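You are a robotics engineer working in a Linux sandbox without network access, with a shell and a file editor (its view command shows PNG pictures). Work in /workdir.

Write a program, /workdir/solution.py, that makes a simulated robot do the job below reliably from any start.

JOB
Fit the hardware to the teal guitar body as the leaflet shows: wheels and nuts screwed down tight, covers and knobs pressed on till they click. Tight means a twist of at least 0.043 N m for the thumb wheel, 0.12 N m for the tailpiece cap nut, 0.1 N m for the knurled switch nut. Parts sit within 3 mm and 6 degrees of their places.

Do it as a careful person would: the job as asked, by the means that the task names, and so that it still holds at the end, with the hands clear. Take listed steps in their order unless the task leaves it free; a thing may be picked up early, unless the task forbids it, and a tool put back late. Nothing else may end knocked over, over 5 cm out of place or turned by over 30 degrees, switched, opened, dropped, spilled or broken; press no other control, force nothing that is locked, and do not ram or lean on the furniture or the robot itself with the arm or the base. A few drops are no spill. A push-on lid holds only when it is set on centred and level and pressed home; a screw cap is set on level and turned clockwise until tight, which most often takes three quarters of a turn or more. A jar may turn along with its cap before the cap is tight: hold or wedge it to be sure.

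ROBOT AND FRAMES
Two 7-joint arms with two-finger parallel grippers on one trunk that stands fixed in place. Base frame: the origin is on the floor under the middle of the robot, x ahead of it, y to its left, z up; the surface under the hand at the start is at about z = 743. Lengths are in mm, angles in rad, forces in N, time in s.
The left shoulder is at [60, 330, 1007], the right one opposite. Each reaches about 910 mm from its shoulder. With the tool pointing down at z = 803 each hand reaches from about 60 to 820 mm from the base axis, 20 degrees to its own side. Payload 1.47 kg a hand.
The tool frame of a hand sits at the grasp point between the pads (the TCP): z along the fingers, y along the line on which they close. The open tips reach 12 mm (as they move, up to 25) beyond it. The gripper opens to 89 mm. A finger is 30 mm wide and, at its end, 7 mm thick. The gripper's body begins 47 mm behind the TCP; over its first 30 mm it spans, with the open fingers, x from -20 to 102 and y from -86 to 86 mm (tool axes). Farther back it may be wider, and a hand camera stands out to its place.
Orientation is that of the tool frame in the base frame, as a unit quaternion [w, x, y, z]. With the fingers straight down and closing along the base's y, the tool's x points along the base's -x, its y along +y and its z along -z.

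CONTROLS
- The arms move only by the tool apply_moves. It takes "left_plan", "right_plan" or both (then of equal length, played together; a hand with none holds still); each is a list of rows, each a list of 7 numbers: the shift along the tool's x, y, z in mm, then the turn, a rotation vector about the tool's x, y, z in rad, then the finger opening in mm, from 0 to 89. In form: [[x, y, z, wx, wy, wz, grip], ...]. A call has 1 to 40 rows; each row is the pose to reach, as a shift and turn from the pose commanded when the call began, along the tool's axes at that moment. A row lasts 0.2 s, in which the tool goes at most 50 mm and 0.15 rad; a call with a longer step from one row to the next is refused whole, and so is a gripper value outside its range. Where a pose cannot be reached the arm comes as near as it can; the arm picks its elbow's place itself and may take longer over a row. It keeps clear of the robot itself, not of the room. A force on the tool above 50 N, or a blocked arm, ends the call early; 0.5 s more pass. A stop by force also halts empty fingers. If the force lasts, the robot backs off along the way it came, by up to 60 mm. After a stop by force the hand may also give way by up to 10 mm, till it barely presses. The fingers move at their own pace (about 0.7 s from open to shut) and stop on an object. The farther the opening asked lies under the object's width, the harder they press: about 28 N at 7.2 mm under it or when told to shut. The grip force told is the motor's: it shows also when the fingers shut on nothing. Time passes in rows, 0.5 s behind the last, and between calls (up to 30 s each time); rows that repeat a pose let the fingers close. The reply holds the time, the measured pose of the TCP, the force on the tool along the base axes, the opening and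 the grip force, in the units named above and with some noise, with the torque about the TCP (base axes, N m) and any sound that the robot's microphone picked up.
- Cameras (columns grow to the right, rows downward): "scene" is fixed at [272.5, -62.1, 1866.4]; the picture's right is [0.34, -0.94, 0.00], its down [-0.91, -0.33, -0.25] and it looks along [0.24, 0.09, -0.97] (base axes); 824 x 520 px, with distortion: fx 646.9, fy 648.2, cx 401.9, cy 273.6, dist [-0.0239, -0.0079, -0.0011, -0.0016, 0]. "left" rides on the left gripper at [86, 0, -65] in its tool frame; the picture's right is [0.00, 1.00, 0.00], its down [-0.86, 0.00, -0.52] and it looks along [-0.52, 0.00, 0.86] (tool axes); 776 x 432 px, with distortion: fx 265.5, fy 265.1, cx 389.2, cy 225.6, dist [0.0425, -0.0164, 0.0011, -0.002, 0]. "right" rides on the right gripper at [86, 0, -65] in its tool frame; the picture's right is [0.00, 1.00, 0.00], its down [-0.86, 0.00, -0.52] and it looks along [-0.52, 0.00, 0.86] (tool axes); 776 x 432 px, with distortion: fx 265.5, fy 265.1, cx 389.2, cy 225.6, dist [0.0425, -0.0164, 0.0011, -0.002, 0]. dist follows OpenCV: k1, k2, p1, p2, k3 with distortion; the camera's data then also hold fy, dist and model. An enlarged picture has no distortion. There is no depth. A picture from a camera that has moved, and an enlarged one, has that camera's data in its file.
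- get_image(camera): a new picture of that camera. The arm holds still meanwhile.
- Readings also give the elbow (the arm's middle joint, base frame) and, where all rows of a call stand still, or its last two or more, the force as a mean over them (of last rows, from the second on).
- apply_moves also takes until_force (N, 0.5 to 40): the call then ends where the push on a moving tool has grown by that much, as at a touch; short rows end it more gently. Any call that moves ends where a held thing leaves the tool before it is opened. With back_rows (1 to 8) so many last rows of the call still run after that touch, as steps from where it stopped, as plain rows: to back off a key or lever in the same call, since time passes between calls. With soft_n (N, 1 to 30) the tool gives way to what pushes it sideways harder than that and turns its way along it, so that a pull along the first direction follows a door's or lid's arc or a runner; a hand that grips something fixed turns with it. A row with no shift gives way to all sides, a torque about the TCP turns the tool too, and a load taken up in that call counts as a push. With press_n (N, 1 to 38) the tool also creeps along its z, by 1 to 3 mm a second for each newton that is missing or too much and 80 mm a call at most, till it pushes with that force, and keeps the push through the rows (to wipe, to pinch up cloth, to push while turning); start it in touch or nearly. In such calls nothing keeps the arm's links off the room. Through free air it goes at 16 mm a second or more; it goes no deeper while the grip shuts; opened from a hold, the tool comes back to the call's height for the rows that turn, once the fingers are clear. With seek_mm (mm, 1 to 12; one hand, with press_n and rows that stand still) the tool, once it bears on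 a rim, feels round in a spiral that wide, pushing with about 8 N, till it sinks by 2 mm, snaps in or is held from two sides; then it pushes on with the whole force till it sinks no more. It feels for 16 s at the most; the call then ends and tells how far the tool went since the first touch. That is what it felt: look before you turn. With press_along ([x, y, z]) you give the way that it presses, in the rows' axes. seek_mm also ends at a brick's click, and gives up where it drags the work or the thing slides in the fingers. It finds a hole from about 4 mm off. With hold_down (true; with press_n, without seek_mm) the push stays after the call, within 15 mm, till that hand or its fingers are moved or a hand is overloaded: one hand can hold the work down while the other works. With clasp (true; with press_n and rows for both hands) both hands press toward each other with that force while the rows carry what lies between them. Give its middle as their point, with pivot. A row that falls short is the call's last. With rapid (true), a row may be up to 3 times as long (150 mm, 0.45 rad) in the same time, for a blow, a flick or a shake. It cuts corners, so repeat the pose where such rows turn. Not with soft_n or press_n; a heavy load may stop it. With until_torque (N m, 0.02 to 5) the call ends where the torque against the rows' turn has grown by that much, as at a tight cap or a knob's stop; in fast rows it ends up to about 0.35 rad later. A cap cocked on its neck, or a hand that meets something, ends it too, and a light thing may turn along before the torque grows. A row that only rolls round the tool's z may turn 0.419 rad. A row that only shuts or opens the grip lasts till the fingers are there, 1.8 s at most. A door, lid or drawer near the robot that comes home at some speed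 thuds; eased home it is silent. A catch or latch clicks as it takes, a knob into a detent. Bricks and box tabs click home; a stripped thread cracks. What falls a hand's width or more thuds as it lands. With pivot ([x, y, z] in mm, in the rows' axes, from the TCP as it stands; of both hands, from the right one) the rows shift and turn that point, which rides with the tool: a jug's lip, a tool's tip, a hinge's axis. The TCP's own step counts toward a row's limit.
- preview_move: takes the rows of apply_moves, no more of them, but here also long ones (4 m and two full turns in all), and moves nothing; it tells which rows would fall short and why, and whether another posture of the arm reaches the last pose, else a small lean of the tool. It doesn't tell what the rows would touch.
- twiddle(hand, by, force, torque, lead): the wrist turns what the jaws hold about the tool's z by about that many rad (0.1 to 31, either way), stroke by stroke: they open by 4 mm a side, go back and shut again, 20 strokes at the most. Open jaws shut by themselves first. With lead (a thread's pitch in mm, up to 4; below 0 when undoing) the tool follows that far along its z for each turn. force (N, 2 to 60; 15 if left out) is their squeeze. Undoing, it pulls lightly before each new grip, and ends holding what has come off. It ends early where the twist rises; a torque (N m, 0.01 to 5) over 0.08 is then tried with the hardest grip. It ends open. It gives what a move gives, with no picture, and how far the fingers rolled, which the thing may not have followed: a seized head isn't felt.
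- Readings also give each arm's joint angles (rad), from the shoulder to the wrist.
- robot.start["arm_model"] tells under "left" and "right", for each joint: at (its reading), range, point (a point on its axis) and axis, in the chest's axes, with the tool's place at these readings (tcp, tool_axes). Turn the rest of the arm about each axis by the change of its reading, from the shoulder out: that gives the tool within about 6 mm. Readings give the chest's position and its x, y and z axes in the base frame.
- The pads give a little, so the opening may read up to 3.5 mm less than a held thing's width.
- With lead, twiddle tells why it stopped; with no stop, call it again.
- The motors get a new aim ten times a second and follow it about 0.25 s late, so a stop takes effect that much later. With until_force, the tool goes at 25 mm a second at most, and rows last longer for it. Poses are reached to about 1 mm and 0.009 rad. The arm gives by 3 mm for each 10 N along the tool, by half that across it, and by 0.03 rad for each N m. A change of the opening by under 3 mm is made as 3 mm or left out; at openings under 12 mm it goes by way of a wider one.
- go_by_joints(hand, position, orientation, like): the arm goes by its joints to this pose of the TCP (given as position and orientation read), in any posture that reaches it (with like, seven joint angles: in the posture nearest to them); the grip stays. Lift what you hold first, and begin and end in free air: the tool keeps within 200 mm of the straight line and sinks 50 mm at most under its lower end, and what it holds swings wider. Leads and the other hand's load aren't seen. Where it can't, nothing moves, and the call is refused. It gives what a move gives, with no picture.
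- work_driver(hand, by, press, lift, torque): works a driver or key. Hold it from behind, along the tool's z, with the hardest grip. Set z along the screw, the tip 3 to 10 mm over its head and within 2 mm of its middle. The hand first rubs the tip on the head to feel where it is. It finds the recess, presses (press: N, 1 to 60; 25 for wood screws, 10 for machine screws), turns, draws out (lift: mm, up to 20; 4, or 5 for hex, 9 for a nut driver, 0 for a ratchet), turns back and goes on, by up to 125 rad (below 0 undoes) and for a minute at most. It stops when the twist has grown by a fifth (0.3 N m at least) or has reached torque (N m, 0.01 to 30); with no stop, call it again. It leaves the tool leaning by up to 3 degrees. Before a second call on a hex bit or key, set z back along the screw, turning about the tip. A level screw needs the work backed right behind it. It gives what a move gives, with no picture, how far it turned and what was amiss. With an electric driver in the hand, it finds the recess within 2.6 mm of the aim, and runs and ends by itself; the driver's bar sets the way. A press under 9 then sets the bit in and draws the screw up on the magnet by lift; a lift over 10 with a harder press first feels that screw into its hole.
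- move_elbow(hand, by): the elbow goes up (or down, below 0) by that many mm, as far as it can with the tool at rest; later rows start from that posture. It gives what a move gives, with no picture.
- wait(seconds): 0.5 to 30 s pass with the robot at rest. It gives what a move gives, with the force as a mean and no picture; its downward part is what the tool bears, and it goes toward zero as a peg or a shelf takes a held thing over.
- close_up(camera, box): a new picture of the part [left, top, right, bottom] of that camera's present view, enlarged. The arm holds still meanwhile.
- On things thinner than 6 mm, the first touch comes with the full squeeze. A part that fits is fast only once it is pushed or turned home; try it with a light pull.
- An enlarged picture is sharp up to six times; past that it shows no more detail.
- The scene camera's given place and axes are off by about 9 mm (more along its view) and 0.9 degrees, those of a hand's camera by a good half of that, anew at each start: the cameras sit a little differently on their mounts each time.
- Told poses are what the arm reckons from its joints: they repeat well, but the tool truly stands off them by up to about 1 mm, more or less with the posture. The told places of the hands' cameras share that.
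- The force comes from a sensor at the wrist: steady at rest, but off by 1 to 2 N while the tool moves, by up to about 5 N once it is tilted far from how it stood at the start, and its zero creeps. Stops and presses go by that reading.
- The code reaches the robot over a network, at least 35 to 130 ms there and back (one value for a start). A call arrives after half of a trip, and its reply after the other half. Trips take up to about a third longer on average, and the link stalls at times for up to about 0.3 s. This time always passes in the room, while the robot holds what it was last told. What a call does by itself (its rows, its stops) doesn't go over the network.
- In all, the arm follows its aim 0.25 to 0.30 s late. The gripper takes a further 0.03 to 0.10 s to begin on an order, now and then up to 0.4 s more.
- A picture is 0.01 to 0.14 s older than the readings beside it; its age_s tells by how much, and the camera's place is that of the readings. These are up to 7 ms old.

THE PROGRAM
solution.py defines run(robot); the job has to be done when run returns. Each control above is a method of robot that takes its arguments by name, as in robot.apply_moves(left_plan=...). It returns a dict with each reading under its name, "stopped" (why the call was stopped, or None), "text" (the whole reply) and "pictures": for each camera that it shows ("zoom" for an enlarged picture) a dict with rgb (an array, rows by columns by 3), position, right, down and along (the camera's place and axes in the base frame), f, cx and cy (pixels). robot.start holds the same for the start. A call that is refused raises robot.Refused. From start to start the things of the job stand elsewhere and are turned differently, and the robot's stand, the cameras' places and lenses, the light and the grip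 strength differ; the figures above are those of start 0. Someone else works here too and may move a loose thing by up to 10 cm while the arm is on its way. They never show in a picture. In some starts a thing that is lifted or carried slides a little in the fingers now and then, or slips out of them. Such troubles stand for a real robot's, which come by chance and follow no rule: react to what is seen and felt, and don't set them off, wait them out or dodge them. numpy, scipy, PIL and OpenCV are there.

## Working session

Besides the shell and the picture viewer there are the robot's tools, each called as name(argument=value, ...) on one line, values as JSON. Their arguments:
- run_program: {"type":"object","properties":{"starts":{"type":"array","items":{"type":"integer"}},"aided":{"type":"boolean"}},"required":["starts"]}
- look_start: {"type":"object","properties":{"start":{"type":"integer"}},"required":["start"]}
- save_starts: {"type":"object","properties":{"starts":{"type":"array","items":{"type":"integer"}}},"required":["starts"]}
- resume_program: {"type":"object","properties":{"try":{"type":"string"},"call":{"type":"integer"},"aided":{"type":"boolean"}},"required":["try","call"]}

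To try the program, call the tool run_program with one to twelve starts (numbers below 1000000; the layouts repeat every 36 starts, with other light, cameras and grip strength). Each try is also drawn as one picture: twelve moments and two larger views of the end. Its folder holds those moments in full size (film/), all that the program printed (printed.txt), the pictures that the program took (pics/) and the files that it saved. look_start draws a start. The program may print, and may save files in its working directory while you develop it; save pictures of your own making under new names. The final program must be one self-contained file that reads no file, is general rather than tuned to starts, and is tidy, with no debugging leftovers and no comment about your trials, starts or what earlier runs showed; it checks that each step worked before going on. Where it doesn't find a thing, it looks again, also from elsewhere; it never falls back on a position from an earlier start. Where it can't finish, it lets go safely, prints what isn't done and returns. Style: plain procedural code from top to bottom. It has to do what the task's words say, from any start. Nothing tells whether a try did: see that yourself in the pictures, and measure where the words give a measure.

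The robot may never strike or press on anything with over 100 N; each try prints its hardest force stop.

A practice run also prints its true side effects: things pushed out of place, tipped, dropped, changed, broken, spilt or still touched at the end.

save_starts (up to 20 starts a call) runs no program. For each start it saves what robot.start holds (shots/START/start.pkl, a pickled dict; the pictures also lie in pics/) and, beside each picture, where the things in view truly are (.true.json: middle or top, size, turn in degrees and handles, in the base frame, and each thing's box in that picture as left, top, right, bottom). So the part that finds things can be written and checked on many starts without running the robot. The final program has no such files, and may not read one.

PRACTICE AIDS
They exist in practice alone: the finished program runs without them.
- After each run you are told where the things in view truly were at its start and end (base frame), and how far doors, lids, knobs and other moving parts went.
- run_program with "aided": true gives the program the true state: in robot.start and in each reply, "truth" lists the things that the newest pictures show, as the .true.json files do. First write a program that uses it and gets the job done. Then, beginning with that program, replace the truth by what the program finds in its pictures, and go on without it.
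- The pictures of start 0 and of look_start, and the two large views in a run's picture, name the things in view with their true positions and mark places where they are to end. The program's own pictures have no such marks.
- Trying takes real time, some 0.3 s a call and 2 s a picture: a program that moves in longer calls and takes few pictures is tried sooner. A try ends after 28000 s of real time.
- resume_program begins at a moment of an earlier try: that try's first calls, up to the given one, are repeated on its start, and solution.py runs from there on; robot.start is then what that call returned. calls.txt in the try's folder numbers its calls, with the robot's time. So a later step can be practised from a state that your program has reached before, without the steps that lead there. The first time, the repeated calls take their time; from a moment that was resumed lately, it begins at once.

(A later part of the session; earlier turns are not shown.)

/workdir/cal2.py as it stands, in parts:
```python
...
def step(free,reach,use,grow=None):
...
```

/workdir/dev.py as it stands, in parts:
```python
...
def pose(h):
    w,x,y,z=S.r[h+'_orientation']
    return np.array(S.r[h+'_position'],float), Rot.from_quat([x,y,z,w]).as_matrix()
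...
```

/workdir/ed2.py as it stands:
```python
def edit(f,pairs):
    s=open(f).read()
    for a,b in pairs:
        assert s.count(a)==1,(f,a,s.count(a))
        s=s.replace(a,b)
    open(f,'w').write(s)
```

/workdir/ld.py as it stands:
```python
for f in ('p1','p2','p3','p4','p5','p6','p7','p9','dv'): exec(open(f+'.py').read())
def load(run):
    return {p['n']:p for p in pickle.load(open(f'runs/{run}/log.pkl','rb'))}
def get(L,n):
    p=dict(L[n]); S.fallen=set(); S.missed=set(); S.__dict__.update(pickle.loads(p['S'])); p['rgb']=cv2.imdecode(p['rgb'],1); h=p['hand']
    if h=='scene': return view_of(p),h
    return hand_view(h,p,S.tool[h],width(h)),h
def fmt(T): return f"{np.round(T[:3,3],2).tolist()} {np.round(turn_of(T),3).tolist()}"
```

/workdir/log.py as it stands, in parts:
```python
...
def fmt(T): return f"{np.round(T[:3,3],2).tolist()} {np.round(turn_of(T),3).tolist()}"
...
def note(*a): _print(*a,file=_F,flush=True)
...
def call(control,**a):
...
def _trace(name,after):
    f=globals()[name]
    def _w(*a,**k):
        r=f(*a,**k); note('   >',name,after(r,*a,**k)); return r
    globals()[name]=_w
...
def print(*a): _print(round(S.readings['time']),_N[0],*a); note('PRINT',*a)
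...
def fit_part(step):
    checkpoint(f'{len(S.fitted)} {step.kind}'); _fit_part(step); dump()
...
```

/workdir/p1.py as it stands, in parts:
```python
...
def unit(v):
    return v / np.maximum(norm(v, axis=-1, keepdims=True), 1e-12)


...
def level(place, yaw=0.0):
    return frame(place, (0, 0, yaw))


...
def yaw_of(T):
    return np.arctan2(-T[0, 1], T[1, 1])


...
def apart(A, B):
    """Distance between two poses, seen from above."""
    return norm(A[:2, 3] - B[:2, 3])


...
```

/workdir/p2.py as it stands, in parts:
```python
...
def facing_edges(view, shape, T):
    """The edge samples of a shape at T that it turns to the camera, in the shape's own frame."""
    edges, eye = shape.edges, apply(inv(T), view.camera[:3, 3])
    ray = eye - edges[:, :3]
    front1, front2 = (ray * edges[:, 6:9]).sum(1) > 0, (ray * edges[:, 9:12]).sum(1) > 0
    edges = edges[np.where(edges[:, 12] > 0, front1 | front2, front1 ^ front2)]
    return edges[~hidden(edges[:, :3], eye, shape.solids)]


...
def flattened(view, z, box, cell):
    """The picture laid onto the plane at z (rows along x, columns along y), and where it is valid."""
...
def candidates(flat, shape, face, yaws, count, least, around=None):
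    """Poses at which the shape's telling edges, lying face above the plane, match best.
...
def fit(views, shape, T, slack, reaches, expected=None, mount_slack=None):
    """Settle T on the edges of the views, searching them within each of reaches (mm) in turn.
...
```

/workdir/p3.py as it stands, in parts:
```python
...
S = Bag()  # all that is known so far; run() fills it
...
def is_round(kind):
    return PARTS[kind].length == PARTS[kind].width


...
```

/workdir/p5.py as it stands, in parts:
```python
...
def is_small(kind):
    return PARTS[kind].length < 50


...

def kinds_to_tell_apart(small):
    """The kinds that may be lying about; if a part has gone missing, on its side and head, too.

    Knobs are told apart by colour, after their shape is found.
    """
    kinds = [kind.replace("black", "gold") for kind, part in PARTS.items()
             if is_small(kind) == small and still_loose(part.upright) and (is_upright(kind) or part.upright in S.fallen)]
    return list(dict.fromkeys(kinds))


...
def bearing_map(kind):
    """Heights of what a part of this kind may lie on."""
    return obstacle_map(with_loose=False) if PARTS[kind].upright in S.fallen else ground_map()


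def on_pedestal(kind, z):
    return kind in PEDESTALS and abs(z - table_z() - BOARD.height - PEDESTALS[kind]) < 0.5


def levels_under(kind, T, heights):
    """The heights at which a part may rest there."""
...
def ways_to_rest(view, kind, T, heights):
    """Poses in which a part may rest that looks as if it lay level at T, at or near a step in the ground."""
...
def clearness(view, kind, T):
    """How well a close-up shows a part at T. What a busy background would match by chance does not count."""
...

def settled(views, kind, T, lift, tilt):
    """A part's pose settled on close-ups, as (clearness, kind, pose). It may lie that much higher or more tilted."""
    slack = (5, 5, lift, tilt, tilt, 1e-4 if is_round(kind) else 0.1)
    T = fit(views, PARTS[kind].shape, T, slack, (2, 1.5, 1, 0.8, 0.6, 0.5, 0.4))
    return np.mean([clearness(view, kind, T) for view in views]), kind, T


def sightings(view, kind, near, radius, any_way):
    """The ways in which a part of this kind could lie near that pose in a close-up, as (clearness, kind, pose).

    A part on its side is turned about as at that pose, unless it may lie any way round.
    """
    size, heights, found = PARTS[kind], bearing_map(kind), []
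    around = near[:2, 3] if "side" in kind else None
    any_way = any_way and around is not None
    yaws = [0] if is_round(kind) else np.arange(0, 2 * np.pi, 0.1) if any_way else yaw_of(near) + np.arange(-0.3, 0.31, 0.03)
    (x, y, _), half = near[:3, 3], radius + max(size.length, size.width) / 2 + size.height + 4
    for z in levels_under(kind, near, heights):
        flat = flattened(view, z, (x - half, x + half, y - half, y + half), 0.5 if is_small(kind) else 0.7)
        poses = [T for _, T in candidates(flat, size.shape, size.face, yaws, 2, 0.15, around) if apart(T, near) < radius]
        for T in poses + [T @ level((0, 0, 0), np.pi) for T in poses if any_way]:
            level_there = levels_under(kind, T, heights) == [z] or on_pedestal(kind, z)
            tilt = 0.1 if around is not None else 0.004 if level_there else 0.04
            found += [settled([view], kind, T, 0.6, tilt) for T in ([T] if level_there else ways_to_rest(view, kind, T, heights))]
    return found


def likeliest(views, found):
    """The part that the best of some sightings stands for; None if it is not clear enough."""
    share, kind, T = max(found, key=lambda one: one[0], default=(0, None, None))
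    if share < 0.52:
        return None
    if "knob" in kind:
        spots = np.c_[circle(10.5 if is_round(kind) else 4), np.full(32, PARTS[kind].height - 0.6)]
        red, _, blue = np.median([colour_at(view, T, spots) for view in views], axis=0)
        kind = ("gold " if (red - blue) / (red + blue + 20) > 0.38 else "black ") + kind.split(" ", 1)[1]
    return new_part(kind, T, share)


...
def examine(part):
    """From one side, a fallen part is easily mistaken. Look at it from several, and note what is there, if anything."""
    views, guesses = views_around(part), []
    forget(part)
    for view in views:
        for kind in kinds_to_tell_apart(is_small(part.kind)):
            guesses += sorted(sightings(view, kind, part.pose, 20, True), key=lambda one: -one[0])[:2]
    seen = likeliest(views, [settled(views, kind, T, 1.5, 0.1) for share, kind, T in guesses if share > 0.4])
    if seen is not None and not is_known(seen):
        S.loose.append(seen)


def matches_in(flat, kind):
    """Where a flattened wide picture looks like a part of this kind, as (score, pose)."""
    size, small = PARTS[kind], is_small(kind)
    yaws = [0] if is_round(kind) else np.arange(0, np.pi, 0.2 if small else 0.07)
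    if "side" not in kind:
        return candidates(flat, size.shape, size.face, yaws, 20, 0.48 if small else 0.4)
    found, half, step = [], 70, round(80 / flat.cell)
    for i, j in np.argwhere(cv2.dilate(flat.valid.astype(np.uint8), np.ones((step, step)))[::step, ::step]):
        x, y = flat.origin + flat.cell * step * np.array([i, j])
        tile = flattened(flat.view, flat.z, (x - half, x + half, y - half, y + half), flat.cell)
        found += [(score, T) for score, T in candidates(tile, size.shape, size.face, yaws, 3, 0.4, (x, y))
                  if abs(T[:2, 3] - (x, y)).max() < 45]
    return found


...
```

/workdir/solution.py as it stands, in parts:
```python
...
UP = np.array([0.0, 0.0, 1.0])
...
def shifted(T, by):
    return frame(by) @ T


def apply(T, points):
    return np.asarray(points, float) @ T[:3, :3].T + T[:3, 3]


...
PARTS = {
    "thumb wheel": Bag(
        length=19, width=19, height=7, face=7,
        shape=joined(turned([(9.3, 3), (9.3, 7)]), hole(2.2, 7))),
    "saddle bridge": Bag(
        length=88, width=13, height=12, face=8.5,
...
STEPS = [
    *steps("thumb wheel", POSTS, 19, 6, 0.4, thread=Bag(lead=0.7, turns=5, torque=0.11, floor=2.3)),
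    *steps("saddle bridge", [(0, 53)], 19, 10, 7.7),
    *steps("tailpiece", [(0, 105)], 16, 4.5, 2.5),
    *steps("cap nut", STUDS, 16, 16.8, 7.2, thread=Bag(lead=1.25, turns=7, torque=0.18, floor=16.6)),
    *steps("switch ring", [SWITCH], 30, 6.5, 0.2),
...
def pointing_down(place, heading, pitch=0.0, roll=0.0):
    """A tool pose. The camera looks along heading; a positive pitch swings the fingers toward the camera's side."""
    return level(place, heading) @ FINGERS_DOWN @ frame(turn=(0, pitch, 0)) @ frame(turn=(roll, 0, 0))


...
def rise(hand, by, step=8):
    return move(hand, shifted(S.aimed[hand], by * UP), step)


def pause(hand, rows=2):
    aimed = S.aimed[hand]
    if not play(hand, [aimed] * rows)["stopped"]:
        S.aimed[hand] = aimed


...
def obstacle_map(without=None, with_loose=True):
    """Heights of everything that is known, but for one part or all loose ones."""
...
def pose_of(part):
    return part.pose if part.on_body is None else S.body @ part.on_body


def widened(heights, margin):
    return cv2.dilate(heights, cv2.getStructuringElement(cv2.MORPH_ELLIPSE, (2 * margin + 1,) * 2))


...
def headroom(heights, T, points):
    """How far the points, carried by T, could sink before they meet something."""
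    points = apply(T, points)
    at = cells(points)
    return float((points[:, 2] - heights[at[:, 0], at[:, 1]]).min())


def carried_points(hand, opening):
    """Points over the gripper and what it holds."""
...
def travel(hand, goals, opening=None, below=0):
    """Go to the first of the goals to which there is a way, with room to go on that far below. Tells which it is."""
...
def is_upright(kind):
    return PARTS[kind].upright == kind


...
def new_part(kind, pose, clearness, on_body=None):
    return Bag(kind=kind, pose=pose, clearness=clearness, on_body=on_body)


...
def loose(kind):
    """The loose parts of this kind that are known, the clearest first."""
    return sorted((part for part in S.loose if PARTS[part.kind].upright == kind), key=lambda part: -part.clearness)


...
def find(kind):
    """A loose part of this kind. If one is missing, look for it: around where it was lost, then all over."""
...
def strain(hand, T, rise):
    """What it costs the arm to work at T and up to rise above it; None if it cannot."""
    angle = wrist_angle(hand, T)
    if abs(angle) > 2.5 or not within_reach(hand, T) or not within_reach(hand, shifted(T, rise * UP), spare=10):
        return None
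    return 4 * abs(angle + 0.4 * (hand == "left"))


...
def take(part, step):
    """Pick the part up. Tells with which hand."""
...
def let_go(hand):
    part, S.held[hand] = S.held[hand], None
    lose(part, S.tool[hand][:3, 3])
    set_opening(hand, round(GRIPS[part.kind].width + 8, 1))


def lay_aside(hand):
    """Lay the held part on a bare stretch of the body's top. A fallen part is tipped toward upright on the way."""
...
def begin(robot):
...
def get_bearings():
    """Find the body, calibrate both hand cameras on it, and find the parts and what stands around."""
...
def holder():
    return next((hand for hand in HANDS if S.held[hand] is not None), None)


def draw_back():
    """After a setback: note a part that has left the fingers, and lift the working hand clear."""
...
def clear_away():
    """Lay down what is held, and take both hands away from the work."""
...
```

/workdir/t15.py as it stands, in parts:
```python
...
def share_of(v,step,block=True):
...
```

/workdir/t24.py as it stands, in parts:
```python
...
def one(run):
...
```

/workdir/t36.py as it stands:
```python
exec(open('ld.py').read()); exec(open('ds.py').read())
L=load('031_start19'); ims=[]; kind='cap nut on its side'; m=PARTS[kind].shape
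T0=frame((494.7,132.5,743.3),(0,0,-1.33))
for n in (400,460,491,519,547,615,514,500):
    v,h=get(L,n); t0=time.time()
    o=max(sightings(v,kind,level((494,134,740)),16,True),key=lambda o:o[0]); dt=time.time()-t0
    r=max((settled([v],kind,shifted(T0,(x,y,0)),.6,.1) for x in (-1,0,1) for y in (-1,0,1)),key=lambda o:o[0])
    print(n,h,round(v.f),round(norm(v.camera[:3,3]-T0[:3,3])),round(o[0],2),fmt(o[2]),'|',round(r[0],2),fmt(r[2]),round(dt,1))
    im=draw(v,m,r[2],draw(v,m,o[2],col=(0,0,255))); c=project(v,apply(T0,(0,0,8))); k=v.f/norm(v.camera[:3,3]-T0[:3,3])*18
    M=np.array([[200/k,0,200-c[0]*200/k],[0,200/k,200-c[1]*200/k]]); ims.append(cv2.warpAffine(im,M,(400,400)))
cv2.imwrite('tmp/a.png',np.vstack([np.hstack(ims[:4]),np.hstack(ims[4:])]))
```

View /workdir/tmp/a.png

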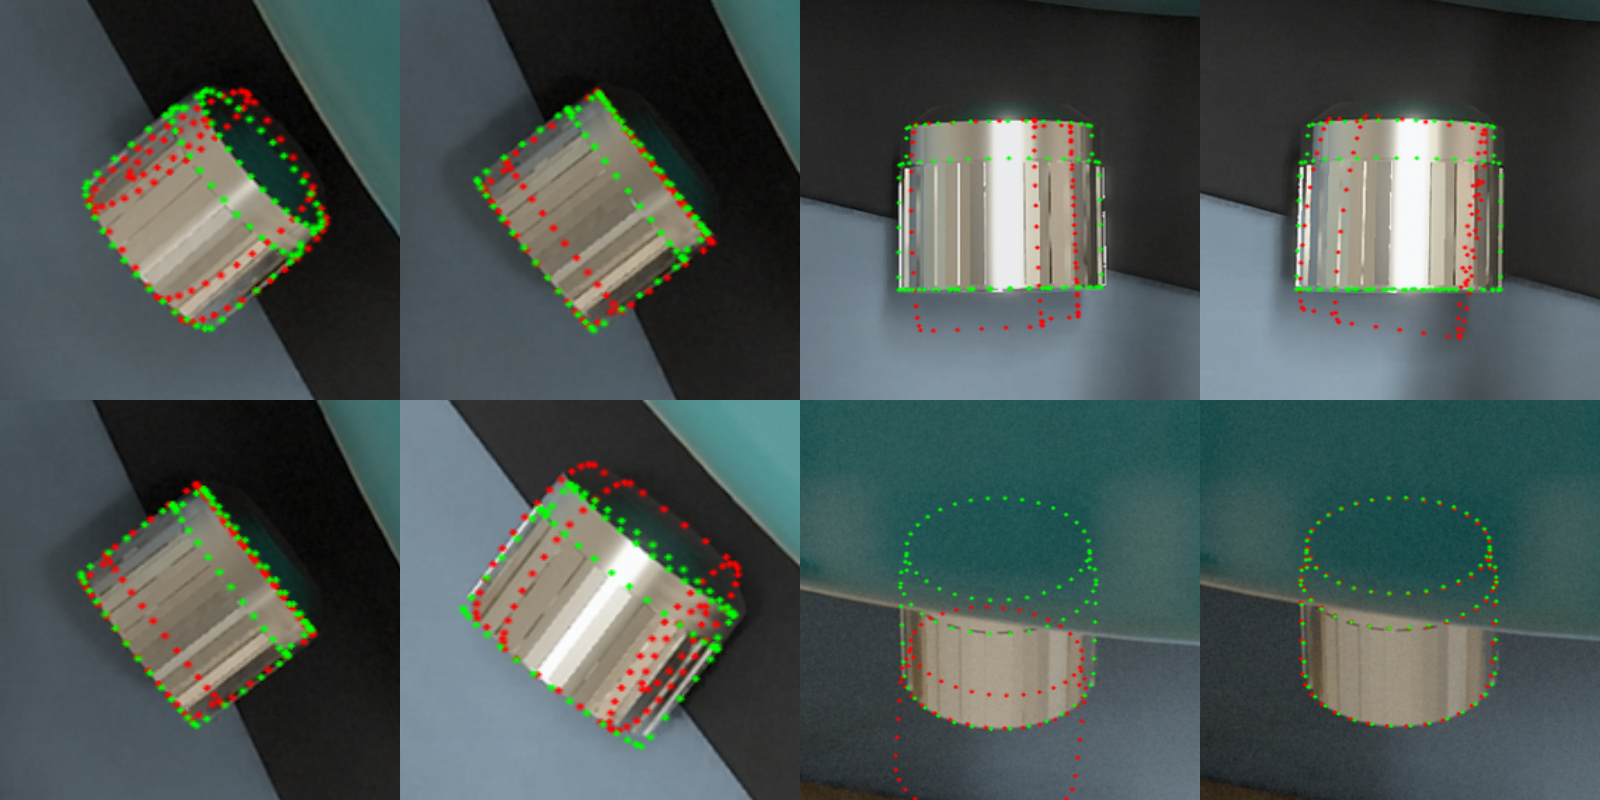

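```bash
cd /workdir && cat > ed3.py <<'EOF'
from ed2 import edit
s=open('p5.py').read()
a=s.index('def settled'); b=s.index('def likeliest')
s=s[:a]+'''def settled(views, kind, T, lift, tilt):
    """A part's pose settled on close-ups, as (clearness, kind, pose). It may lie that much higher or more tilted."""
    turns = (1e-4, 0.15, 0.1) if on_side(kind) else (tilt, tilt, 1e-4 if is_round(kind) else 0.1)
    T = fit(views, PARTS[kind].shape, T, (5, 5, lift, *turns), (2, 1.5, 1, 0.8, 0.6, 0.5, 0.4))
    return np.mean([clearness(view, kind, T) for view in views]), kind, T


def sightings(view, kind, near, radius, any_way):
    """The ways in which a part of this kind could lie near that pose in a close-up, as (clearness, kind, pose).

    A part on its side is turned about as at that pose, unless it may lie any way round.
    """
    size, heights, found = PARTS[kind], bearing_map(kind), []
    around = near[:2, 3] if on_side(kind) else None
    fans = [[0]] if is_round(kind) else [yaw_of(near) + np.arange(-0.3, 0.31, 0.03)]
    if on_side(kind) and any_way:
        fans = np.linspace(-np.pi, np.pi, 64, endpoint=False).reshape(8, 8)
    (x, y, _), half = near[:3, 3], radius + max(size.length, size.width) / 2 + size.height + 4
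    for z in levels_under(kind, near, heights):
        flat = flattened(view, z, (x - half, x + half, y - half, y + half), 0.5 if is_small(kind) else 0.7)
        for _, T in [one for yaws in fans for one in candidates(flat, size.shape, size.face, yaws, 2, 0.15, around)]:
            if apart(T, near) > radius:
                continue
            if levels_under(kind, T, heights) == [z] or on_pedestal(kind, z) or on_side(kind):
                found.append(settled([view], kind, T, 0.6, 0.004))
            else:
                found += [settled([view], kind, rest, 0.6, 0.04) for rest in ways_to_rest(view, kind, T, heights)]
    return found


'''+s[b:]
s=s.replace('''def kinds_to_tell_apart''','''def on_side(kind):
    return kind.endswith("side")


def kinds_to_tell_apart''',1).replace('if "side" not in kind:','if not on_side(kind):')
open('p5.py','w').write(s)
EOF
python ed3.py; OMP_NUM_THREADS=1 python t36.py
```

```text
400 left 1593 325 0.66 [493.68, 132.29, 739.47] [0.013, 0.015, -1.339] | 0.62 [494.3, 131.46, 743.28] [0.012, 0.015, -1.334] 0.3
460 left 1602 320 0.73 [493.96, 133.43, 739.48] [0.065, 0.079, -1.344] | 0.66 [494.34, 133.15, 743.31] [0.07, 0.089, -1.342] 0.3
491 left 1577 199 0.51 [493.45, 133.57, 739.49] [-0.026, -0.004, -2.854] | 0.81 [494.9, 131.93, 743.38] [-0.016, -0.02, -1.333] 0.3
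519 left 1567 198 0.41 [497.13, 134.71, 739.41] [-0.015, 0.151, 0.248] | 0.84 [494.88, 131.96, 743.47] [-0.014, -0.018, -1.324] 0.3
547 left 1602 319 0.69 [494.06, 132.86, 739.49] [0.058, 0.07, -1.351] | 0.65 [494.56, 132.58, 743.3] [0.06, 0.077, -1.35] 0.3
615 left 1610 327 0.68 [493.83, 132.91, 742.45] [0.064, 0.086, -1.304] | 0.69 [493.67, 132.74, 743.25] [0.066, 0.085, -1.308] 0.3
514 right 1518 181 0.56 [497.07, 144.75, 742.77] [-0.002, -0.038, -0.003] | 0.44 [494.95, 132.05, 743.34] [-0.009, -0.012, -1.324] 0.5
500 right 1523 182 0.49 [492.16, 144.74, 742.87] [0.029, -0.001, 3.081] | 0.47 [494.98, 131.85, 743.33] [-0.01, -0.013, -1.329] 0.5
```

```bash
cd /workdir && cat > t37.py <<'EOF'
exec(open('ld.py').read()); exec(open('ds.py').read())
L=load('031_start19'); ims=[]; kind='cap nut on its side'; size=PARTS[kind]; m=size.shape
for n in (491,519):
    v,h=get(L,n); near=level((494,134,740)); x,y=494,134; half=45
    for z in levels_under(kind,near,bearing_map(kind)):
        flat=flattened(v,z,(x-half,x+half,y-half,y+half),.5)
        for yaws in ([-1.33],[-1.28],[-1.37],np.linspace(-np.pi,np.pi,64,endpoint=False).reshape(8,8)[2]):
            print(n,round(z,1),np.round(yaws,2)[:1],[(round(s,2),T[:2,3].round(1).tolist(),round(yaw_of(T),2),round(settled([v],kind,T,.6,0)[0],2)) for s,T in candidates(flat,m,size.face,yaws,4,.1,near[:2,3])])
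EOF
OMP_NUM_THREADS=1 python t37.py
```

```text
491 739.5 [-1.33] [(0.46, [497.2, 117.6], np.float64(-1.33), np.float64(0.12)), (0.43, [483.8, 99.9], np.float64(-1.33), np.float64(0.32)), (0.41, [494.8, 132.5], np.float64(-1.33), np.float64(0.73)), (0.31, [516.3, 129.1], np.float64(-1.33), np.float64(0.22))]
491 739.5 [-1.28] [(0.46, [497.2, 117.6], np.float64(-1.28), np.float64(0.12)), (0.4, [483.3, 99.9], np.float64(-1.28), np.float64(0.59)), (0.4, [495.3, 132.5], np.float64(-1.28), np.float64(0.75)), (0.25, [516.8, 129.6], np.float64(-1.28), np.float64(0.22))]
491 739.5 [-1.37] [(0.44, [496.7, 117.6], np.float64(-1.37), np.float64(0.11)), (0.43, [489.5, 100.9], np.float64(-1.37), np.float64(0.58)), (0.36, [514.9, 129.1], np.float64(-1.37), np.float64(0.4)), (0.36, [494.8, 132.5], np.float64(-1.37), np.float64(0.7))]
491 739.5 [-1.57] [(0.51, [512.5, 128.2], np.float64(-1.57), np.float64(0.4)), (0.45, [497.7, 118.1], np.float64(-1.28), np.float64(0.12)), (0.44, [499.6, 102.3], np.float64(-1.47), np.float64(0.7)), (0.43, [489.5, 100.9], np.float64(-1.37), np.float64(0.58))]
491 742.5 [-1.33] [(0.47, [497.6, 118.1], np.float64(-1.33), np.float64(0.12)), (0.43, [494.3, 132.5], np.float64(-1.33), np.float64(0.73)), (0.43, [483.8, 100.4], np.float64(-1.33), np.float64(0.59)), (0.3, [516.3, 129.1], np.float64(-1.33), np.float64(0.22))]
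491 742.5 [-1.28] [(0.47, [497.2, 118.1], np.float64(-1.28), np.float64(0.11)), (0.4, [494.8, 132.5], np.float64(-1.28), np.float64(0.76)), (0.4, [483.8, 100.4], np.float64(-1.28), np.float64(0.59)), (0.25, [518.2, 129.6], np.float64(-1.28), np.float64(0.23))]
491 742.5 [-1.37] [(0.45, [496.2, 117.7], np.float64(-1.37), np.float64(0.11)), (0.43, [489.0, 101.4], np.float64(-1.37), np.float64(0.58)), (0.41, [494.3, 132.5], np.float64(-1.37), np.float64(0.76)), (0.36, [515.4, 129.1], np.float64(-1.37), np.float64(0.22))]
491 742.5 [-1.57] [(0.51, [512.5, 128.2], np.float64(-1.57), np.float64(0.42)), (0.46, [497.2, 118.1], np.float64(-1.28), np.float64(0.11)), (0.44, [499.1, 102.8], np.float64(-1.47), np.float64(0.7)), (0.43, [489.0, 101.4], np.float64(-1.37), np.float64(0.58))]
519 739.5 [-1.33] [(0.46, [498.1, 118.2], np.float64(-1.33), np.float64(0.11)), (0.43, [481.9, 105.8], np.float64(-1.33), np.float64(0.34)), (0.41, [494.3, 132.1], np.float64(-1.33), np.float64(0.82)), (0.37, [486.6, 130.2], np.float64(-1.33), np.float64(0.45))]
519 739.5 [-1.28] [(0.45, [497.2, 117.8], np.float64(-1.28), np.float64(0.11)), (0.4, [493.3, 131.6], np.float64(-1.28), np.float64(0.8)), (0.4, [482.8, 105.8], np.float64(-1.28), np.float64(0.36)), (0.17, [514.4, 130.7], np.float64(-1.28), np.float64(0.5))]
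519 739.5 [-1.37] [(0.45, [499.1, 118.2], np.float64(-1.37), np.float64(0.14)), (0.42, [481.9, 105.8], np.float64(-1.37), np.float64(0.37)), (0.41, [494.3, 132.1], np.float64(-1.37), np.float64(0.8)), (0.36, [481.4, 129.2], np.float64(-1.37), np.float64(0.3))]
519 739.5 [-1.57] [(0.45, [496.7, 117.8], np.float64(-1.37), np.float64(0.23)), (0.43, [480.4, 105.3], np.float64(-1.37), np.float64(0.36)), (0.43, [476.6, 128.8], np.float64(-1.57), np.float64(0.23)), (0.42, [494.3, 132.1], np.float64(-1.37), np.float64(0.8))]
519 742.5 [-1.33] [(0.47, [493.8, 132.1], np.float64(-1.33), np.float64(0.84)), (0.45, [496.7, 117.8], np.float64(-1.33), np.float64(0.1)), (0.44, [481.4, 105.8], np.float64(-1.33), np.float64(0.37)), (0.4, [486.7, 130.2], np.float64(-1.33), np.float64(0.42))]
519 742.5 [-1.28] [(0.46, [493.8, 132.1], np.float64(-1.28), np.float64(0.83)), (0.46, [497.2, 118.2], np.float64(-1.28), np.float64(0.09)), (0.41, [482.3, 106.3], np.float64(-1.28), np.float64(0.36)), (0.4, [487.1, 130.2], np.float64(-1.28), np.float64(0.44))]
519 742.5 [-1.37] [(0.44, [496.2, 117.8], np.float64(-1.37), np.float64(0.09)), (0.43, [481.9, 106.3], np.float64(-1.37), np.float64(0.38)), (0.43, [493.8, 132.1], np.float64(-1.37), np.float64(0.85)), (0.41, [481.9, 99.6], np.float64(-1.37), np.float64(0.53))]
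519 742.5 [-1.57] [(0.45, [497.2, 118.2], np.float64(-1.28), np.float64(0.1)), (0.44, [477.1, 128.8], np.float64(-1.47), np.float64(0.38)), (0.44, [493.8, 132.1], np.float64(-1.28), np.float64(0.84)), (0.43, [480.4, 105.8], np.float64(-1.37), np.float64(0.38))]
```

```bash
cd /workdir && cat > ed3.py <<'EOF'
from ed2 import edit
edit('p2.py',[('''    ray = eye - edges[:, :3]
    front1, front2 = (ray * edges[:, 6:9]).sum(1) > 0, (ray * edges[:, 9:12]).sum(1) > 0
    edges = edges[np.where(edges[:, 12] > 0, front1 | front2, front1 ^ front2)]
''','''    ray = unit(eye - edges[:, :3])
    front1, front2 = (ray * edges[:, 6:9]).sum(1), (ray * edges[:, 9:12]).sum(1)
    edges = edges[np.where(edges[:, 12] > 0, np.maximum(front1, front2) > 0.15, front1 * front2 < 0)]
''')])
edit('p5.py',[('''        for _, T in [one for yaws in fans for one in candidates(flat, size.shape, size.face, yaws, 2, 0.15, around)]:
            if apart(T, near) > radius:
                continue
''','''        matches = [candidates(flat, size.shape, size.face, yaws, 8, 0.15, around) for yaws in fans]
        for T in sum(([T for _, T in some if apart(T, near) < radius][:2] for some in matches), []):
''')])
EOF
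python ed3.py; OMP_NUM_THREADS=1 python t36.py; cat t15.py
```

```text
400 left 1593 325 0.7 [493.69, 132.3, 739.47] [0.012, 0.017, -1.336] | 0.74 [494.17, 131.4, 743.27] [0.011, 0.014, -1.338] 0.5
460 left 1602 320 0.84 [494.19, 131.93, 739.51] [-0.003, -0.004, -1.345] | 0.76 [494.75, 131.46, 743.29] [-0.006, -0.008, -1.339] 0.4
491 left 1577 199 0.68 [494.57, 134.27, 742.54] [0.001, -0.001, 1.823] | 0.78 [494.84, 132.19, 743.43] [-0.005, -0.007, -1.328] 0.5
519 left 1567 198 0.82 [494.88, 131.78, 742.65] [-0.02, -0.026, -1.32] | 0.83 [494.88, 131.95, 743.46] [-0.015, -0.019, -1.324] 0.5
547 left 1602 319 0.76 [494.79, 131.19, 742.49] [-0.007, -0.008, -1.337] | 0.8 [494.92, 131.03, 743.29] [-0.01, -0.013, -1.335] 0.4
615 left 1610 327 0.77 [494.87, 132.25, 739.49] [0.007, 0.009, -1.325] | 0.67 [494.66, 130.89, 743.23] [-0.021, -0.026, -1.338] 0.4
514 right 1518 181 0.58 [498.2, 144.56, 742.87] [-0.004, -0.091, -0.07] | 0.44 [494.97, 132.03, 743.35] [-0.01, -0.013, -1.327] 0.5
500 right 1523 182 0.52 [498.56, 144.17, 742.96] [-0.004, -0.098, -0.088] | 0.47 [494.99, 131.83, 743.33] [-0.011, -0.014, -1.329] 0.5
exec(open('ld.py').read())
from multiprocessing import Pool
def share_of(v,step,block=True):
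    size=PARTS[step.kind]; seat_pose=S.body@frame((*step.at,step.home)); b=list(v.blockers)
    if block: v.blockers=b+carried(body_shape(),S.body).solids
    found=[]
    for rise in np.arange(0, min(step.entry, step.taken + 6) - step.home + 0.1, 1.5):
        spin = 1e-4 if is_round(step.kind) else 0.02
        T = fit([v], size.shape, seat_pose @ frame(rise * UP), (0.15, 0.15, 2, 0.03, 0.03, spin), (1.2, 1, 0.8, 0.6, 0.5, 0.4))
        found.append((*agreement(v, size.shape, T), T))
    v.blockers=b
    return max(found,key=lambda o:o[0])
def one(run):
    L=load(run); out=[]
    for n,p in L.items():
        if p['tag'].startswith('look<inspect'):
            v,h=get(L,n); k=len(S.fitted); step=STEPS[k]
            out.append((step.kind,'pos',share_of(v,step)[0],share_of(v,step,False)[0],run,n))
            for later in STEPS[k+1:]:
                if norm(np.subtract(later.at,step.at))<45 and later.kind!=step.kind and (later.kind,step.kind) in (('cap nut','tailpiece'),('switch nut','switch ring'),('cover','pickup'),('saddle bridge','thumb wheel')):
                    out.append((later.kind,'neg',share_of(v,later)[0],0,run,n))
        elif p['tag'].startswith('look<aim'):
            v,h=get(L,n); step=STEPS[len(S.fitted)]; v.blockers+=held_solids(h)
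            r=share_of(v,step); out.append((step.kind,'negaim',r[0],r[1],run,n))
    return out
if __name__=='__main__':
    import glob
    runs=[r.split('/')[1] for r in sorted(glob.glob(f'runs/{sys.argv[1]}_start*'))]
    R=sum(Pool(6).map(one,runs),[])
    for k in KINDS:
        for c in('pos','neg','negaim'):
            r=[x for x in R if x[0]==k and x[1]==c]
            if r:
                a=np.array([x[2:4] for x in r]); w=r[a[:,0].argmin() if c=='pos' else a[:,0].argmax()]
                print(k,c,len(r),np.round(np.percentile(a[:,0],[0,10,50,90,100]),2),np.round(np.percentile(a[:,1],[0,50,100]),2),w[4:])
```

```bash
cd /workdir && sed -i 's/key=lambda one: -one\[0\])\[:2\]/key=lambda one: -one[0])[:3]/' p5.py && sed -i 's/Pool(6)/Pool(2)/' t15.py && python - <<'EOF'
s=open('/workdir/t24.py').read()
s=s.replace("def one(run):","_lk=likeliest\ndef likeliest(v,kinds,near,r): return _lk([v],sum([sightings(v,k,near,r,True) for k in kinds],[]))\ndef one(run):")
open('/workdir/t24.py','w').write(s)
EOF
export OMP_NUM_THREADS=1; time timeout 570 python t15.py 031
```

```text
thumb wheel pos 48 [0.88 0.9  0.93 0.96 0.98] [0.82 0.87 0.94] ('031_start6', 258)
thumb wheel negaim 51 [0.08 0.21 0.24 0.3  0.37] [15. 33. 42.] ('031_start6', 232)
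saddle bridge pos 12 [0.74 0.83 0.9  0.93 0.94] [0.74 0.87 0.92] ('031_start6', 283)
saddle bridge neg 48 [0.08 0.11 0.15 0.18 0.22] [0. 0. 0.] ('031_start8', 199)
saddle bridge negaim 24 [0.   0.   0.2  0.3  0.35] [ 0.  8. 14.] ('031_start0', 258)
tailpiece pos 12 [0.5  0.67 0.83 0.92 0.94] [0.51 0.73 0.85] ('031_start0', 290)
tailpiece negaim 24 [0.12 0.2  0.26 0.36 0.47] [ 9. 11. 23.] ('031_start6', 297)
cap nut pos 61 [0.22 0.26 0.97 1.   1.  ] [0.21 0.97 1.  ] ('031_start19', 498)
cap nut neg 24 [0.06 0.1  0.31 0.5  0.54] [0. 0. 0.] ('031_start6', 304)
cap nut negaim 47 [0.   0.   0.19 0.53 1.  ] [ 0. 11. 20.] ('031_start18', 300)
switch ring pos 11 [0.9  0.91 0.95 0.98 1.  ] [0.76 0.78 0.83] ('031_start15', 432)
switch ring negaim 22 [0.12 0.2  0.23 0.27 0.29] [43. 63. 81.] ('031_start0', 391)
switch nut pos 23 [0.36 0.85 0.89 0.95 0.96] [0.32 0.8  0.87] ('031_start5', 430)
switch nut neg 11 [0.29 0.29 0.33 0.36 0.41] [0. 0. 0.] ('031_start0', 401)
switch nut negaim 22 [0.27 0.32 0.37 0.41 0.44] [51.  56.5 58. ] ('031_start14', 400)
pickup pos 24 [0.15 0.79 0.99 1.   1.  ] [0.15 0.99 1.  ] ('031_start15', 491)
pickup negaim 48 [0. 0. 0. 0. 0.] [0. 0. 0.] ('031_start0', 456)
cover pos 35 [0.46 0.48 0.72 0.78 0.85] [0.46 0.72 0.85] ('031_start15', 601)
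cover neg 24 [0.04 0.45 0.47 0.48 0.5 ] [0. 0. 0.] ('031_start16', 509)
cover negaim 40 [0.   0.02 0.83 1.   1.  ] [ 0. 15. 21.] ('031_start0', 518)
gold knob pos 24 [0.07 0.95 0.97 0.99 1.  ] [0.07 0.97 1.  ] ('031_start8', 665)
gold knob negaim 50 [0.  0.  0.  0.3 1. ] [ 0.  0. 30.] ('031_start18', 637)
black knob pos 24 [0.88 0.89 0.93 0.98 0.99] [0.88 0.93 0.99] ('031_start0', 615)
black knob negaim 50 [0.   0.   0.   0.17 1.  ] [ 0.  0. 23.] ('031_start13', 648)
real	0m59.217s
user	1m50.336s
sys	0m1.014s
```

```bash
cd /workdir && export OMP_NUM_THREADS=1; time timeout 570 python t24.py 031_start13 031_start14 031_start15 031_start16 031_start0 031_start6 2>&1 | cut -c1-200
```

```text
real	9m30.052s
user	0m0.456s
sys	0m0.075s
```

```bash
cd /workdir && pkill -f t24.py; export OMP_NUM_THREADS=1; (python t24.py 031_start13 031_start6 > tmp/o24.txt 2>&1 &); grep -h "> inspect cover" runs/031*/trace.txt | awk '{print $5}' | sort | tr '\n' ' '; cat > t38.py <<'EOF'
exec(open('t15.py').read().split('def one')[0])
import glob
out=[]
for r in sorted(glob.glob('runs/031_start*')):
    L=load(r[5:])
    for n,p in L.items():
        if p['tag'].startswith('look<inspect'):
            v,h=get(L,n); step=STEPS[len(S.fitted)]
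            if step.kind=='cover': out.append(round(share_of(v,step)[0],2))
print(); print(*sorted(out))
EOF
python t38.py
```

```text
0.47 0.47 0.48 0.48 0.48 0.48 0.48 0.48 0.48 0.48 0.48 0.48 0.49 0.49 0.50 0.70 0.71 0.71 0.72 0.72 0.73 0.74 0.75 0.75 0.77 0.77 0.77 0.77 0.78 0.78 0.78 0.78 0.79 0.84 0.85 
0.46 0.47 0.47 0.48 0.48 0.48 0.48 0.48 0.48 0.48 0.48 0.48 0.49 0.49 0.5 0.7 0.72 0.72 0.72 0.73 0.73 0.75 0.75 0.75 0.76 0.76 0.77 0.77 0.77 0.77 0.77 0.78 0.79 0.83 0.85
```

```bash
cd /workdir && cat > e20.py <<'EOF'

import random as _rd, copy as _cp
_R=_rd.Random(0)
_trace('examine',lambda r,p:f'{p.kind} {p.clearness:.2f} {fmt(p.pose)} => '+str([(q.kind,round(q.clearness,2),fmt(q.pose)) for q in S.loose if apart(q.pose,p.pose)<30])+' TRUTH '+str([(t['name'],t['centre'],t['tilt'],t['yaw']) for t in (_TR[0] or []) if norm(np.array(t['centre'][:2])-p.pose[:2,3])<45]))
_trace('views_around',lambda r,p:len(r))
_trace('lay_aside',lambda r,h:'')
def screw(hand,step,T): return True
def drop(step):
    part=find(step.kind); p0=part.pose[:2,3].copy(); hand=take(part,step); seat_=apply(S.body,(*step.at,0))[:2]
    heights,points,goals=widened(obstacle_map(),10),carried_points(hand,S.opening[hand]),[]
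    for _ in range(60):
        p=p0+(seat_-p0)*_R.random()+[_R.uniform(-40,40),_R.uniform(-40,40)]
        T=pointing_down((*p,0),_R.uniform(-3.14,3.14),_R.uniform(.7,1.05)); T=shifted(T,(_R.uniform(12,35)-headroom(heights,T,points))*UP)
        if strain(hand,T,30) is not None and T[2,3]<900 and p[0]>400: goals.append(T)
    travel(hand,goals[:10]); let_go(hand); pause(hand,5); rise(hand,30)
    known=[q.pose[:2,3] for q in S.loose]+[pose_of(q)[:2,3] for q in S.fitted]
    call('get_image',camera='scene'); tr=list(_TR[0]); call('get_image',camera=hand); tr+=_TR[0]
    c=[t for t in tr if step.kind.split()[-1] in t['name'] and all(norm(np.array(t['centre'][:2])-k)>6 for k in known)]
    if not c: return 'unseen'
    t=min(c,key=lambda t:norm(np.array(t['centre'][:2])-S.lost_at))
    return f"tilt {t['tilt']} dist {round(norm(np.array(t['centre'][:2])-S.lost_at))} at {t['centre']} body {np.round(apply(inv(S.body),t['centre']))}"
def go(robot):
    begin(robot)
    try: get_bearings()
    except Stuck as why: print('STUCK',why); return
    _R.seed(int(S.loose[0].pose[0,3]*10))
    for k in ORDER:
        step=_cp.copy(STEPS[k]); step.home={'cap nut':15.1,'thumb wheel':3.3,'switch nut':7.7}.get(step.kind,step.home)
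        if step.thread: step.taken+=0
        try: what=drop(step)
        except Setback as why: what='setback '+str(why); draw_back()
        except Stuck as why: note('RESULT',step.kind,'cannot drop',why); continue
        note('DROP',step.kind,what); t0,n0=S.readings['time'],_N[0]
        try: fit_part(step); res='ok'
        except Stuck as why:
            res='FAIL '+str(why)
            try:
                draw_back()
                if holder(): lay_aside(holder())
            except Setback: pass
            S.fitted.append(new_part(step.kind,None,1,level((*step.at,step.home)))); S.loose=[q for q in S.loose if is_upright(q.kind)]
        note('RESULT',step.kind,res,round(S.readings['time']-t0),'s calls',n0,_N[0],what)
    clear_away()
def print(*a): note('PRINT',*a)
EOF
echo "ORDER=[12,4]" > eo.py; ./mk log.py e20.py eo.py; cat > chk.py <<'EOF'
import symtable,builtins,sys
src=open('solution.py').read(); top=symtable.symtable(src,'s','exec'); names={s.get_name() for s in top.get_symbols() if s.is_assigned() or s.is_imported() or s.is_namespace()}; used=set()
def walk(t):
    for s in t.get_symbols():
        if s.is_referenced() and (s.is_global() or t is top):
            used.add(s.get_name())
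            if s.get_name() not in names and not hasattr(builtins,s.get_name()): print('undefined',s.get_name(),'in',t.get_name())
        if t is not top and s.is_local() and s.is_assigned() and not s.is_referenced() and s.get_name()!='_' and not any(s.get_name() in c.get_identifiers() for c in t.get_children()): print('unused local',s.get_name(),'in',t.get_name())
    for c in t.get_children(): walk(c)
walk(top); print('unused globals',names-used)
EOF
python chk.py; cat tmp/o24.txt
```

```text
unused local telling in samples
unused local met in agreement
unused local outline in corners_of
unused local shares in underside
unused local z0 in gripper_points
unused local ys in gripper_points
unused local rest in way_to
unused local places in way_to
unused local ahead in any_heading
unused local z in body_near
unused local place in calibrate
unused local turn in calibrate
unused local body in misfit
unused local mount in misfit
unused local up in find_leaflet
unused local around in sightings
unused local flat in sightings
unused local spots in likeliest
unused local ground in views_around
unused local heights in views_around
unused local ahead in views_around
unused local points in views_around
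unused local turns in views_around
unused local ground in spots_in
unused local x in find
unused local y in find
unused local maps in grasps
unused local z in see_in_hand
unused local axis in catch_thread
unused local place in hand_over
unused local k in call
unused local known in drop
unused globals {'_tm', 'resume', '_ins'}
```

run_program(starts=[3,9], aided=true)

```text
start 3: the program ran to its end; ended at 2071 s after 1183 calls; force stops 0; side effects: none; picture: runs/032_start3/film.png
truly, at the start (base frame, mm): saddle bridge middle [635.0, 209.0, 746.0], turned 9.0 degrees; tailpiece middle [656.0, 323.0, 746.0], turned -21.0 degrees; switch ring middle [577.0, 238.0, 756.0], turned -85.0 degrees; soapbar pickup middle [423.0, -389.0, 751.0], turned -81.0 degrees; soapbar pickup middle [542.0, -389.0, 751.0], turned -92.0 degrees; knurled switch nut middle [582.0, 188.0, 756.0], turned -85.0 degrees; soapbar cover middle [691.0, 209.0, 747.0], turned -12.0 degrees; thumb wheel middle [401.0, 190.0, 743.0], turned -116.0 degrees; tailpiece cap nut middle [351.0, 166.0, 747.0], turned -108.0 degrees; soapbar cover middle [766.0, -402.0, 747.0], turned -65.0 degrees; thumb wheel middle [448.0, 195.0, 743.0], turned 124.0 degrees; tailpiece cap nut middle [400.0, 242.0, 747.0], turned -99.0 degrees; gold knob middle [481.0, 306.0, 747.0], turned 147.0 degrees; black knob middle [356.0, 261.0, 747.0], turned 58.0 degrees; gold knob middle [541.0, 329.0, 747.0], turned -26.0 degrees; black knob middle [368.0, 321.0, 747.0], turned 141.0 degrees
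truly, at the end (base frame, mm): saddle bridge middle [635.0, 209.0, 746.0], turned 9.0 degrees; tailpiece middle [656.0, 323.0, 746.0], turned -21.0 degrees; switch ring middle [577.0, 238.0, 756.0], turned -85.0 degrees; soapbar pickup middle [423.0, -389.0, 751.0], turned -81.0 degrees; soapbar pickup middle [542.0, -389.0, 751.0], turned -92.0 degrees; knurled switch nut middle [582.0, 188.0, 756.0], turned -85.0 degrees; soapbar cover middle [691.0, 209.0, 747.0], turned -12.0 degrees; thumb wheel middle [401.0, 190.0, 743.0], turned -116.0 degrees; tailpiece cap nut middle [499.0, -15.0, 808.0], turned -172.0 degrees; soapbar cover middle [766.0, -402.0, 747.0], turned -65.0 degrees; thumb wheel middle [448.0, 195.0, 743.0], turned 124.0 degrees; tailpiece cap nut middle [457.0, 118.0, 751.0], turned -64.0 degrees; gold knob middle [481.0, 306.0, 747.0], turned 147.0 degrees; black knob middle [356.0, 261.0, 747.0], turned 58.0 degrees; gold knob middle [541.0, 329.0, 747.0], turned -26.0 degrees; black knob middle [468.0, 66.0, 794.0], turned 21.0 degrees

start 9: the program ran to its end; ended at 611 s after 381 calls; force stops 0; side effects: none; picture: runs/032_start9/film.png
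truly, at the start (base frame, mm): saddle bridge middle [636.0, 358.0, 746.0], turned 180.0 degrees; tailpiece middle [694.0, 247.0, 746.0], turned 12.0 degrees; switch ring middle [521.0, 337.0, 756.0], turned -90.0 degrees; soapbar pickup middle [362.0, -293.0, 751.0], turned -99.0 degrees; soapbar pickup middle [476.0, -286.0, 751.0], turned -164.0 degrees; knurled switch nut middle [521.0, 287.0, 756.0], turned -90.0 degrees; soapbar cover middle [786.0, 390.0, 747.0], turned 41.0 degrees; thumb wheel middle [326.0, 272.0, 743.0], turned -66.0 degrees; tailpiece cap nut middle [551.0, 429.0, 747.0], turned 0.0 degrees; soapbar cover middle [651.0, -275.0, 747.0], turned -93.0 degrees; thumb wheel middle [699.0, 97.0, 743.0], turned 151.0 degrees; tailpiece cap nut middle [393.0, 308.0, 747.0], turned -127.0 degrees; gold knob middle [583.0, 383.0, 747.0], turned -54.0 degrees; black knob middle [424.0, 398.0, 747.0], turned -95.0 degrees; gold knob middle [376.0, 405.0, 747.0], turned -105.0 degrees; black knob middle [481.0, 435.0, 747.0], turned -162.0 degrees
truly, at the end (base frame, mm): saddle bridge middle [636.0, 358.0, 746.0], turned 180.0 degrees; tailpiece middle [694.0, 247.0, 746.0], turned 12.0 degrees; switch ring middle [521.0, 337.0, 756.0], turned -90.0 degrees; soapbar pickup middle [362.0, -293.0, 751.0], turned -99.0 degrees; soapbar pickup middle [476.0, -286.0, 751.0], turned -164.0 degrees; knurled switch nut middle [521.0, 287.0, 756.0], turned -90.0 degrees; soapbar cover middle [786.0, 390.0, 747.0], turned 41.0 degrees; thumb wheel middle [326.0, 272.0, 743.0], turned -66.0 degrees; tailpiece cap nut middle [551.0, 429.0, 747.0], turned 0.0 degrees; soapbar cover middle [651.0, -275.0, 747.0], turned -93.0 degrees; thumb wheel middle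 [699.0, 97.0, 743.0], turned 151.0 degrees; tailpiece cap nut middle [449.0, 85.0, 808.0], turned 64.0 degrees; gold knob middle [583.0, 383.0, 747.0], turned -54.0 degrees; black knob middle [424.0, 398.0, 747.0], turned -95.0 degrees; gold knob middle [376.0, 405.0, 747.0], turned -105.0 degrees; black knob middle [418.0, 166.0, 794.0], turned -149.0 degrees
```

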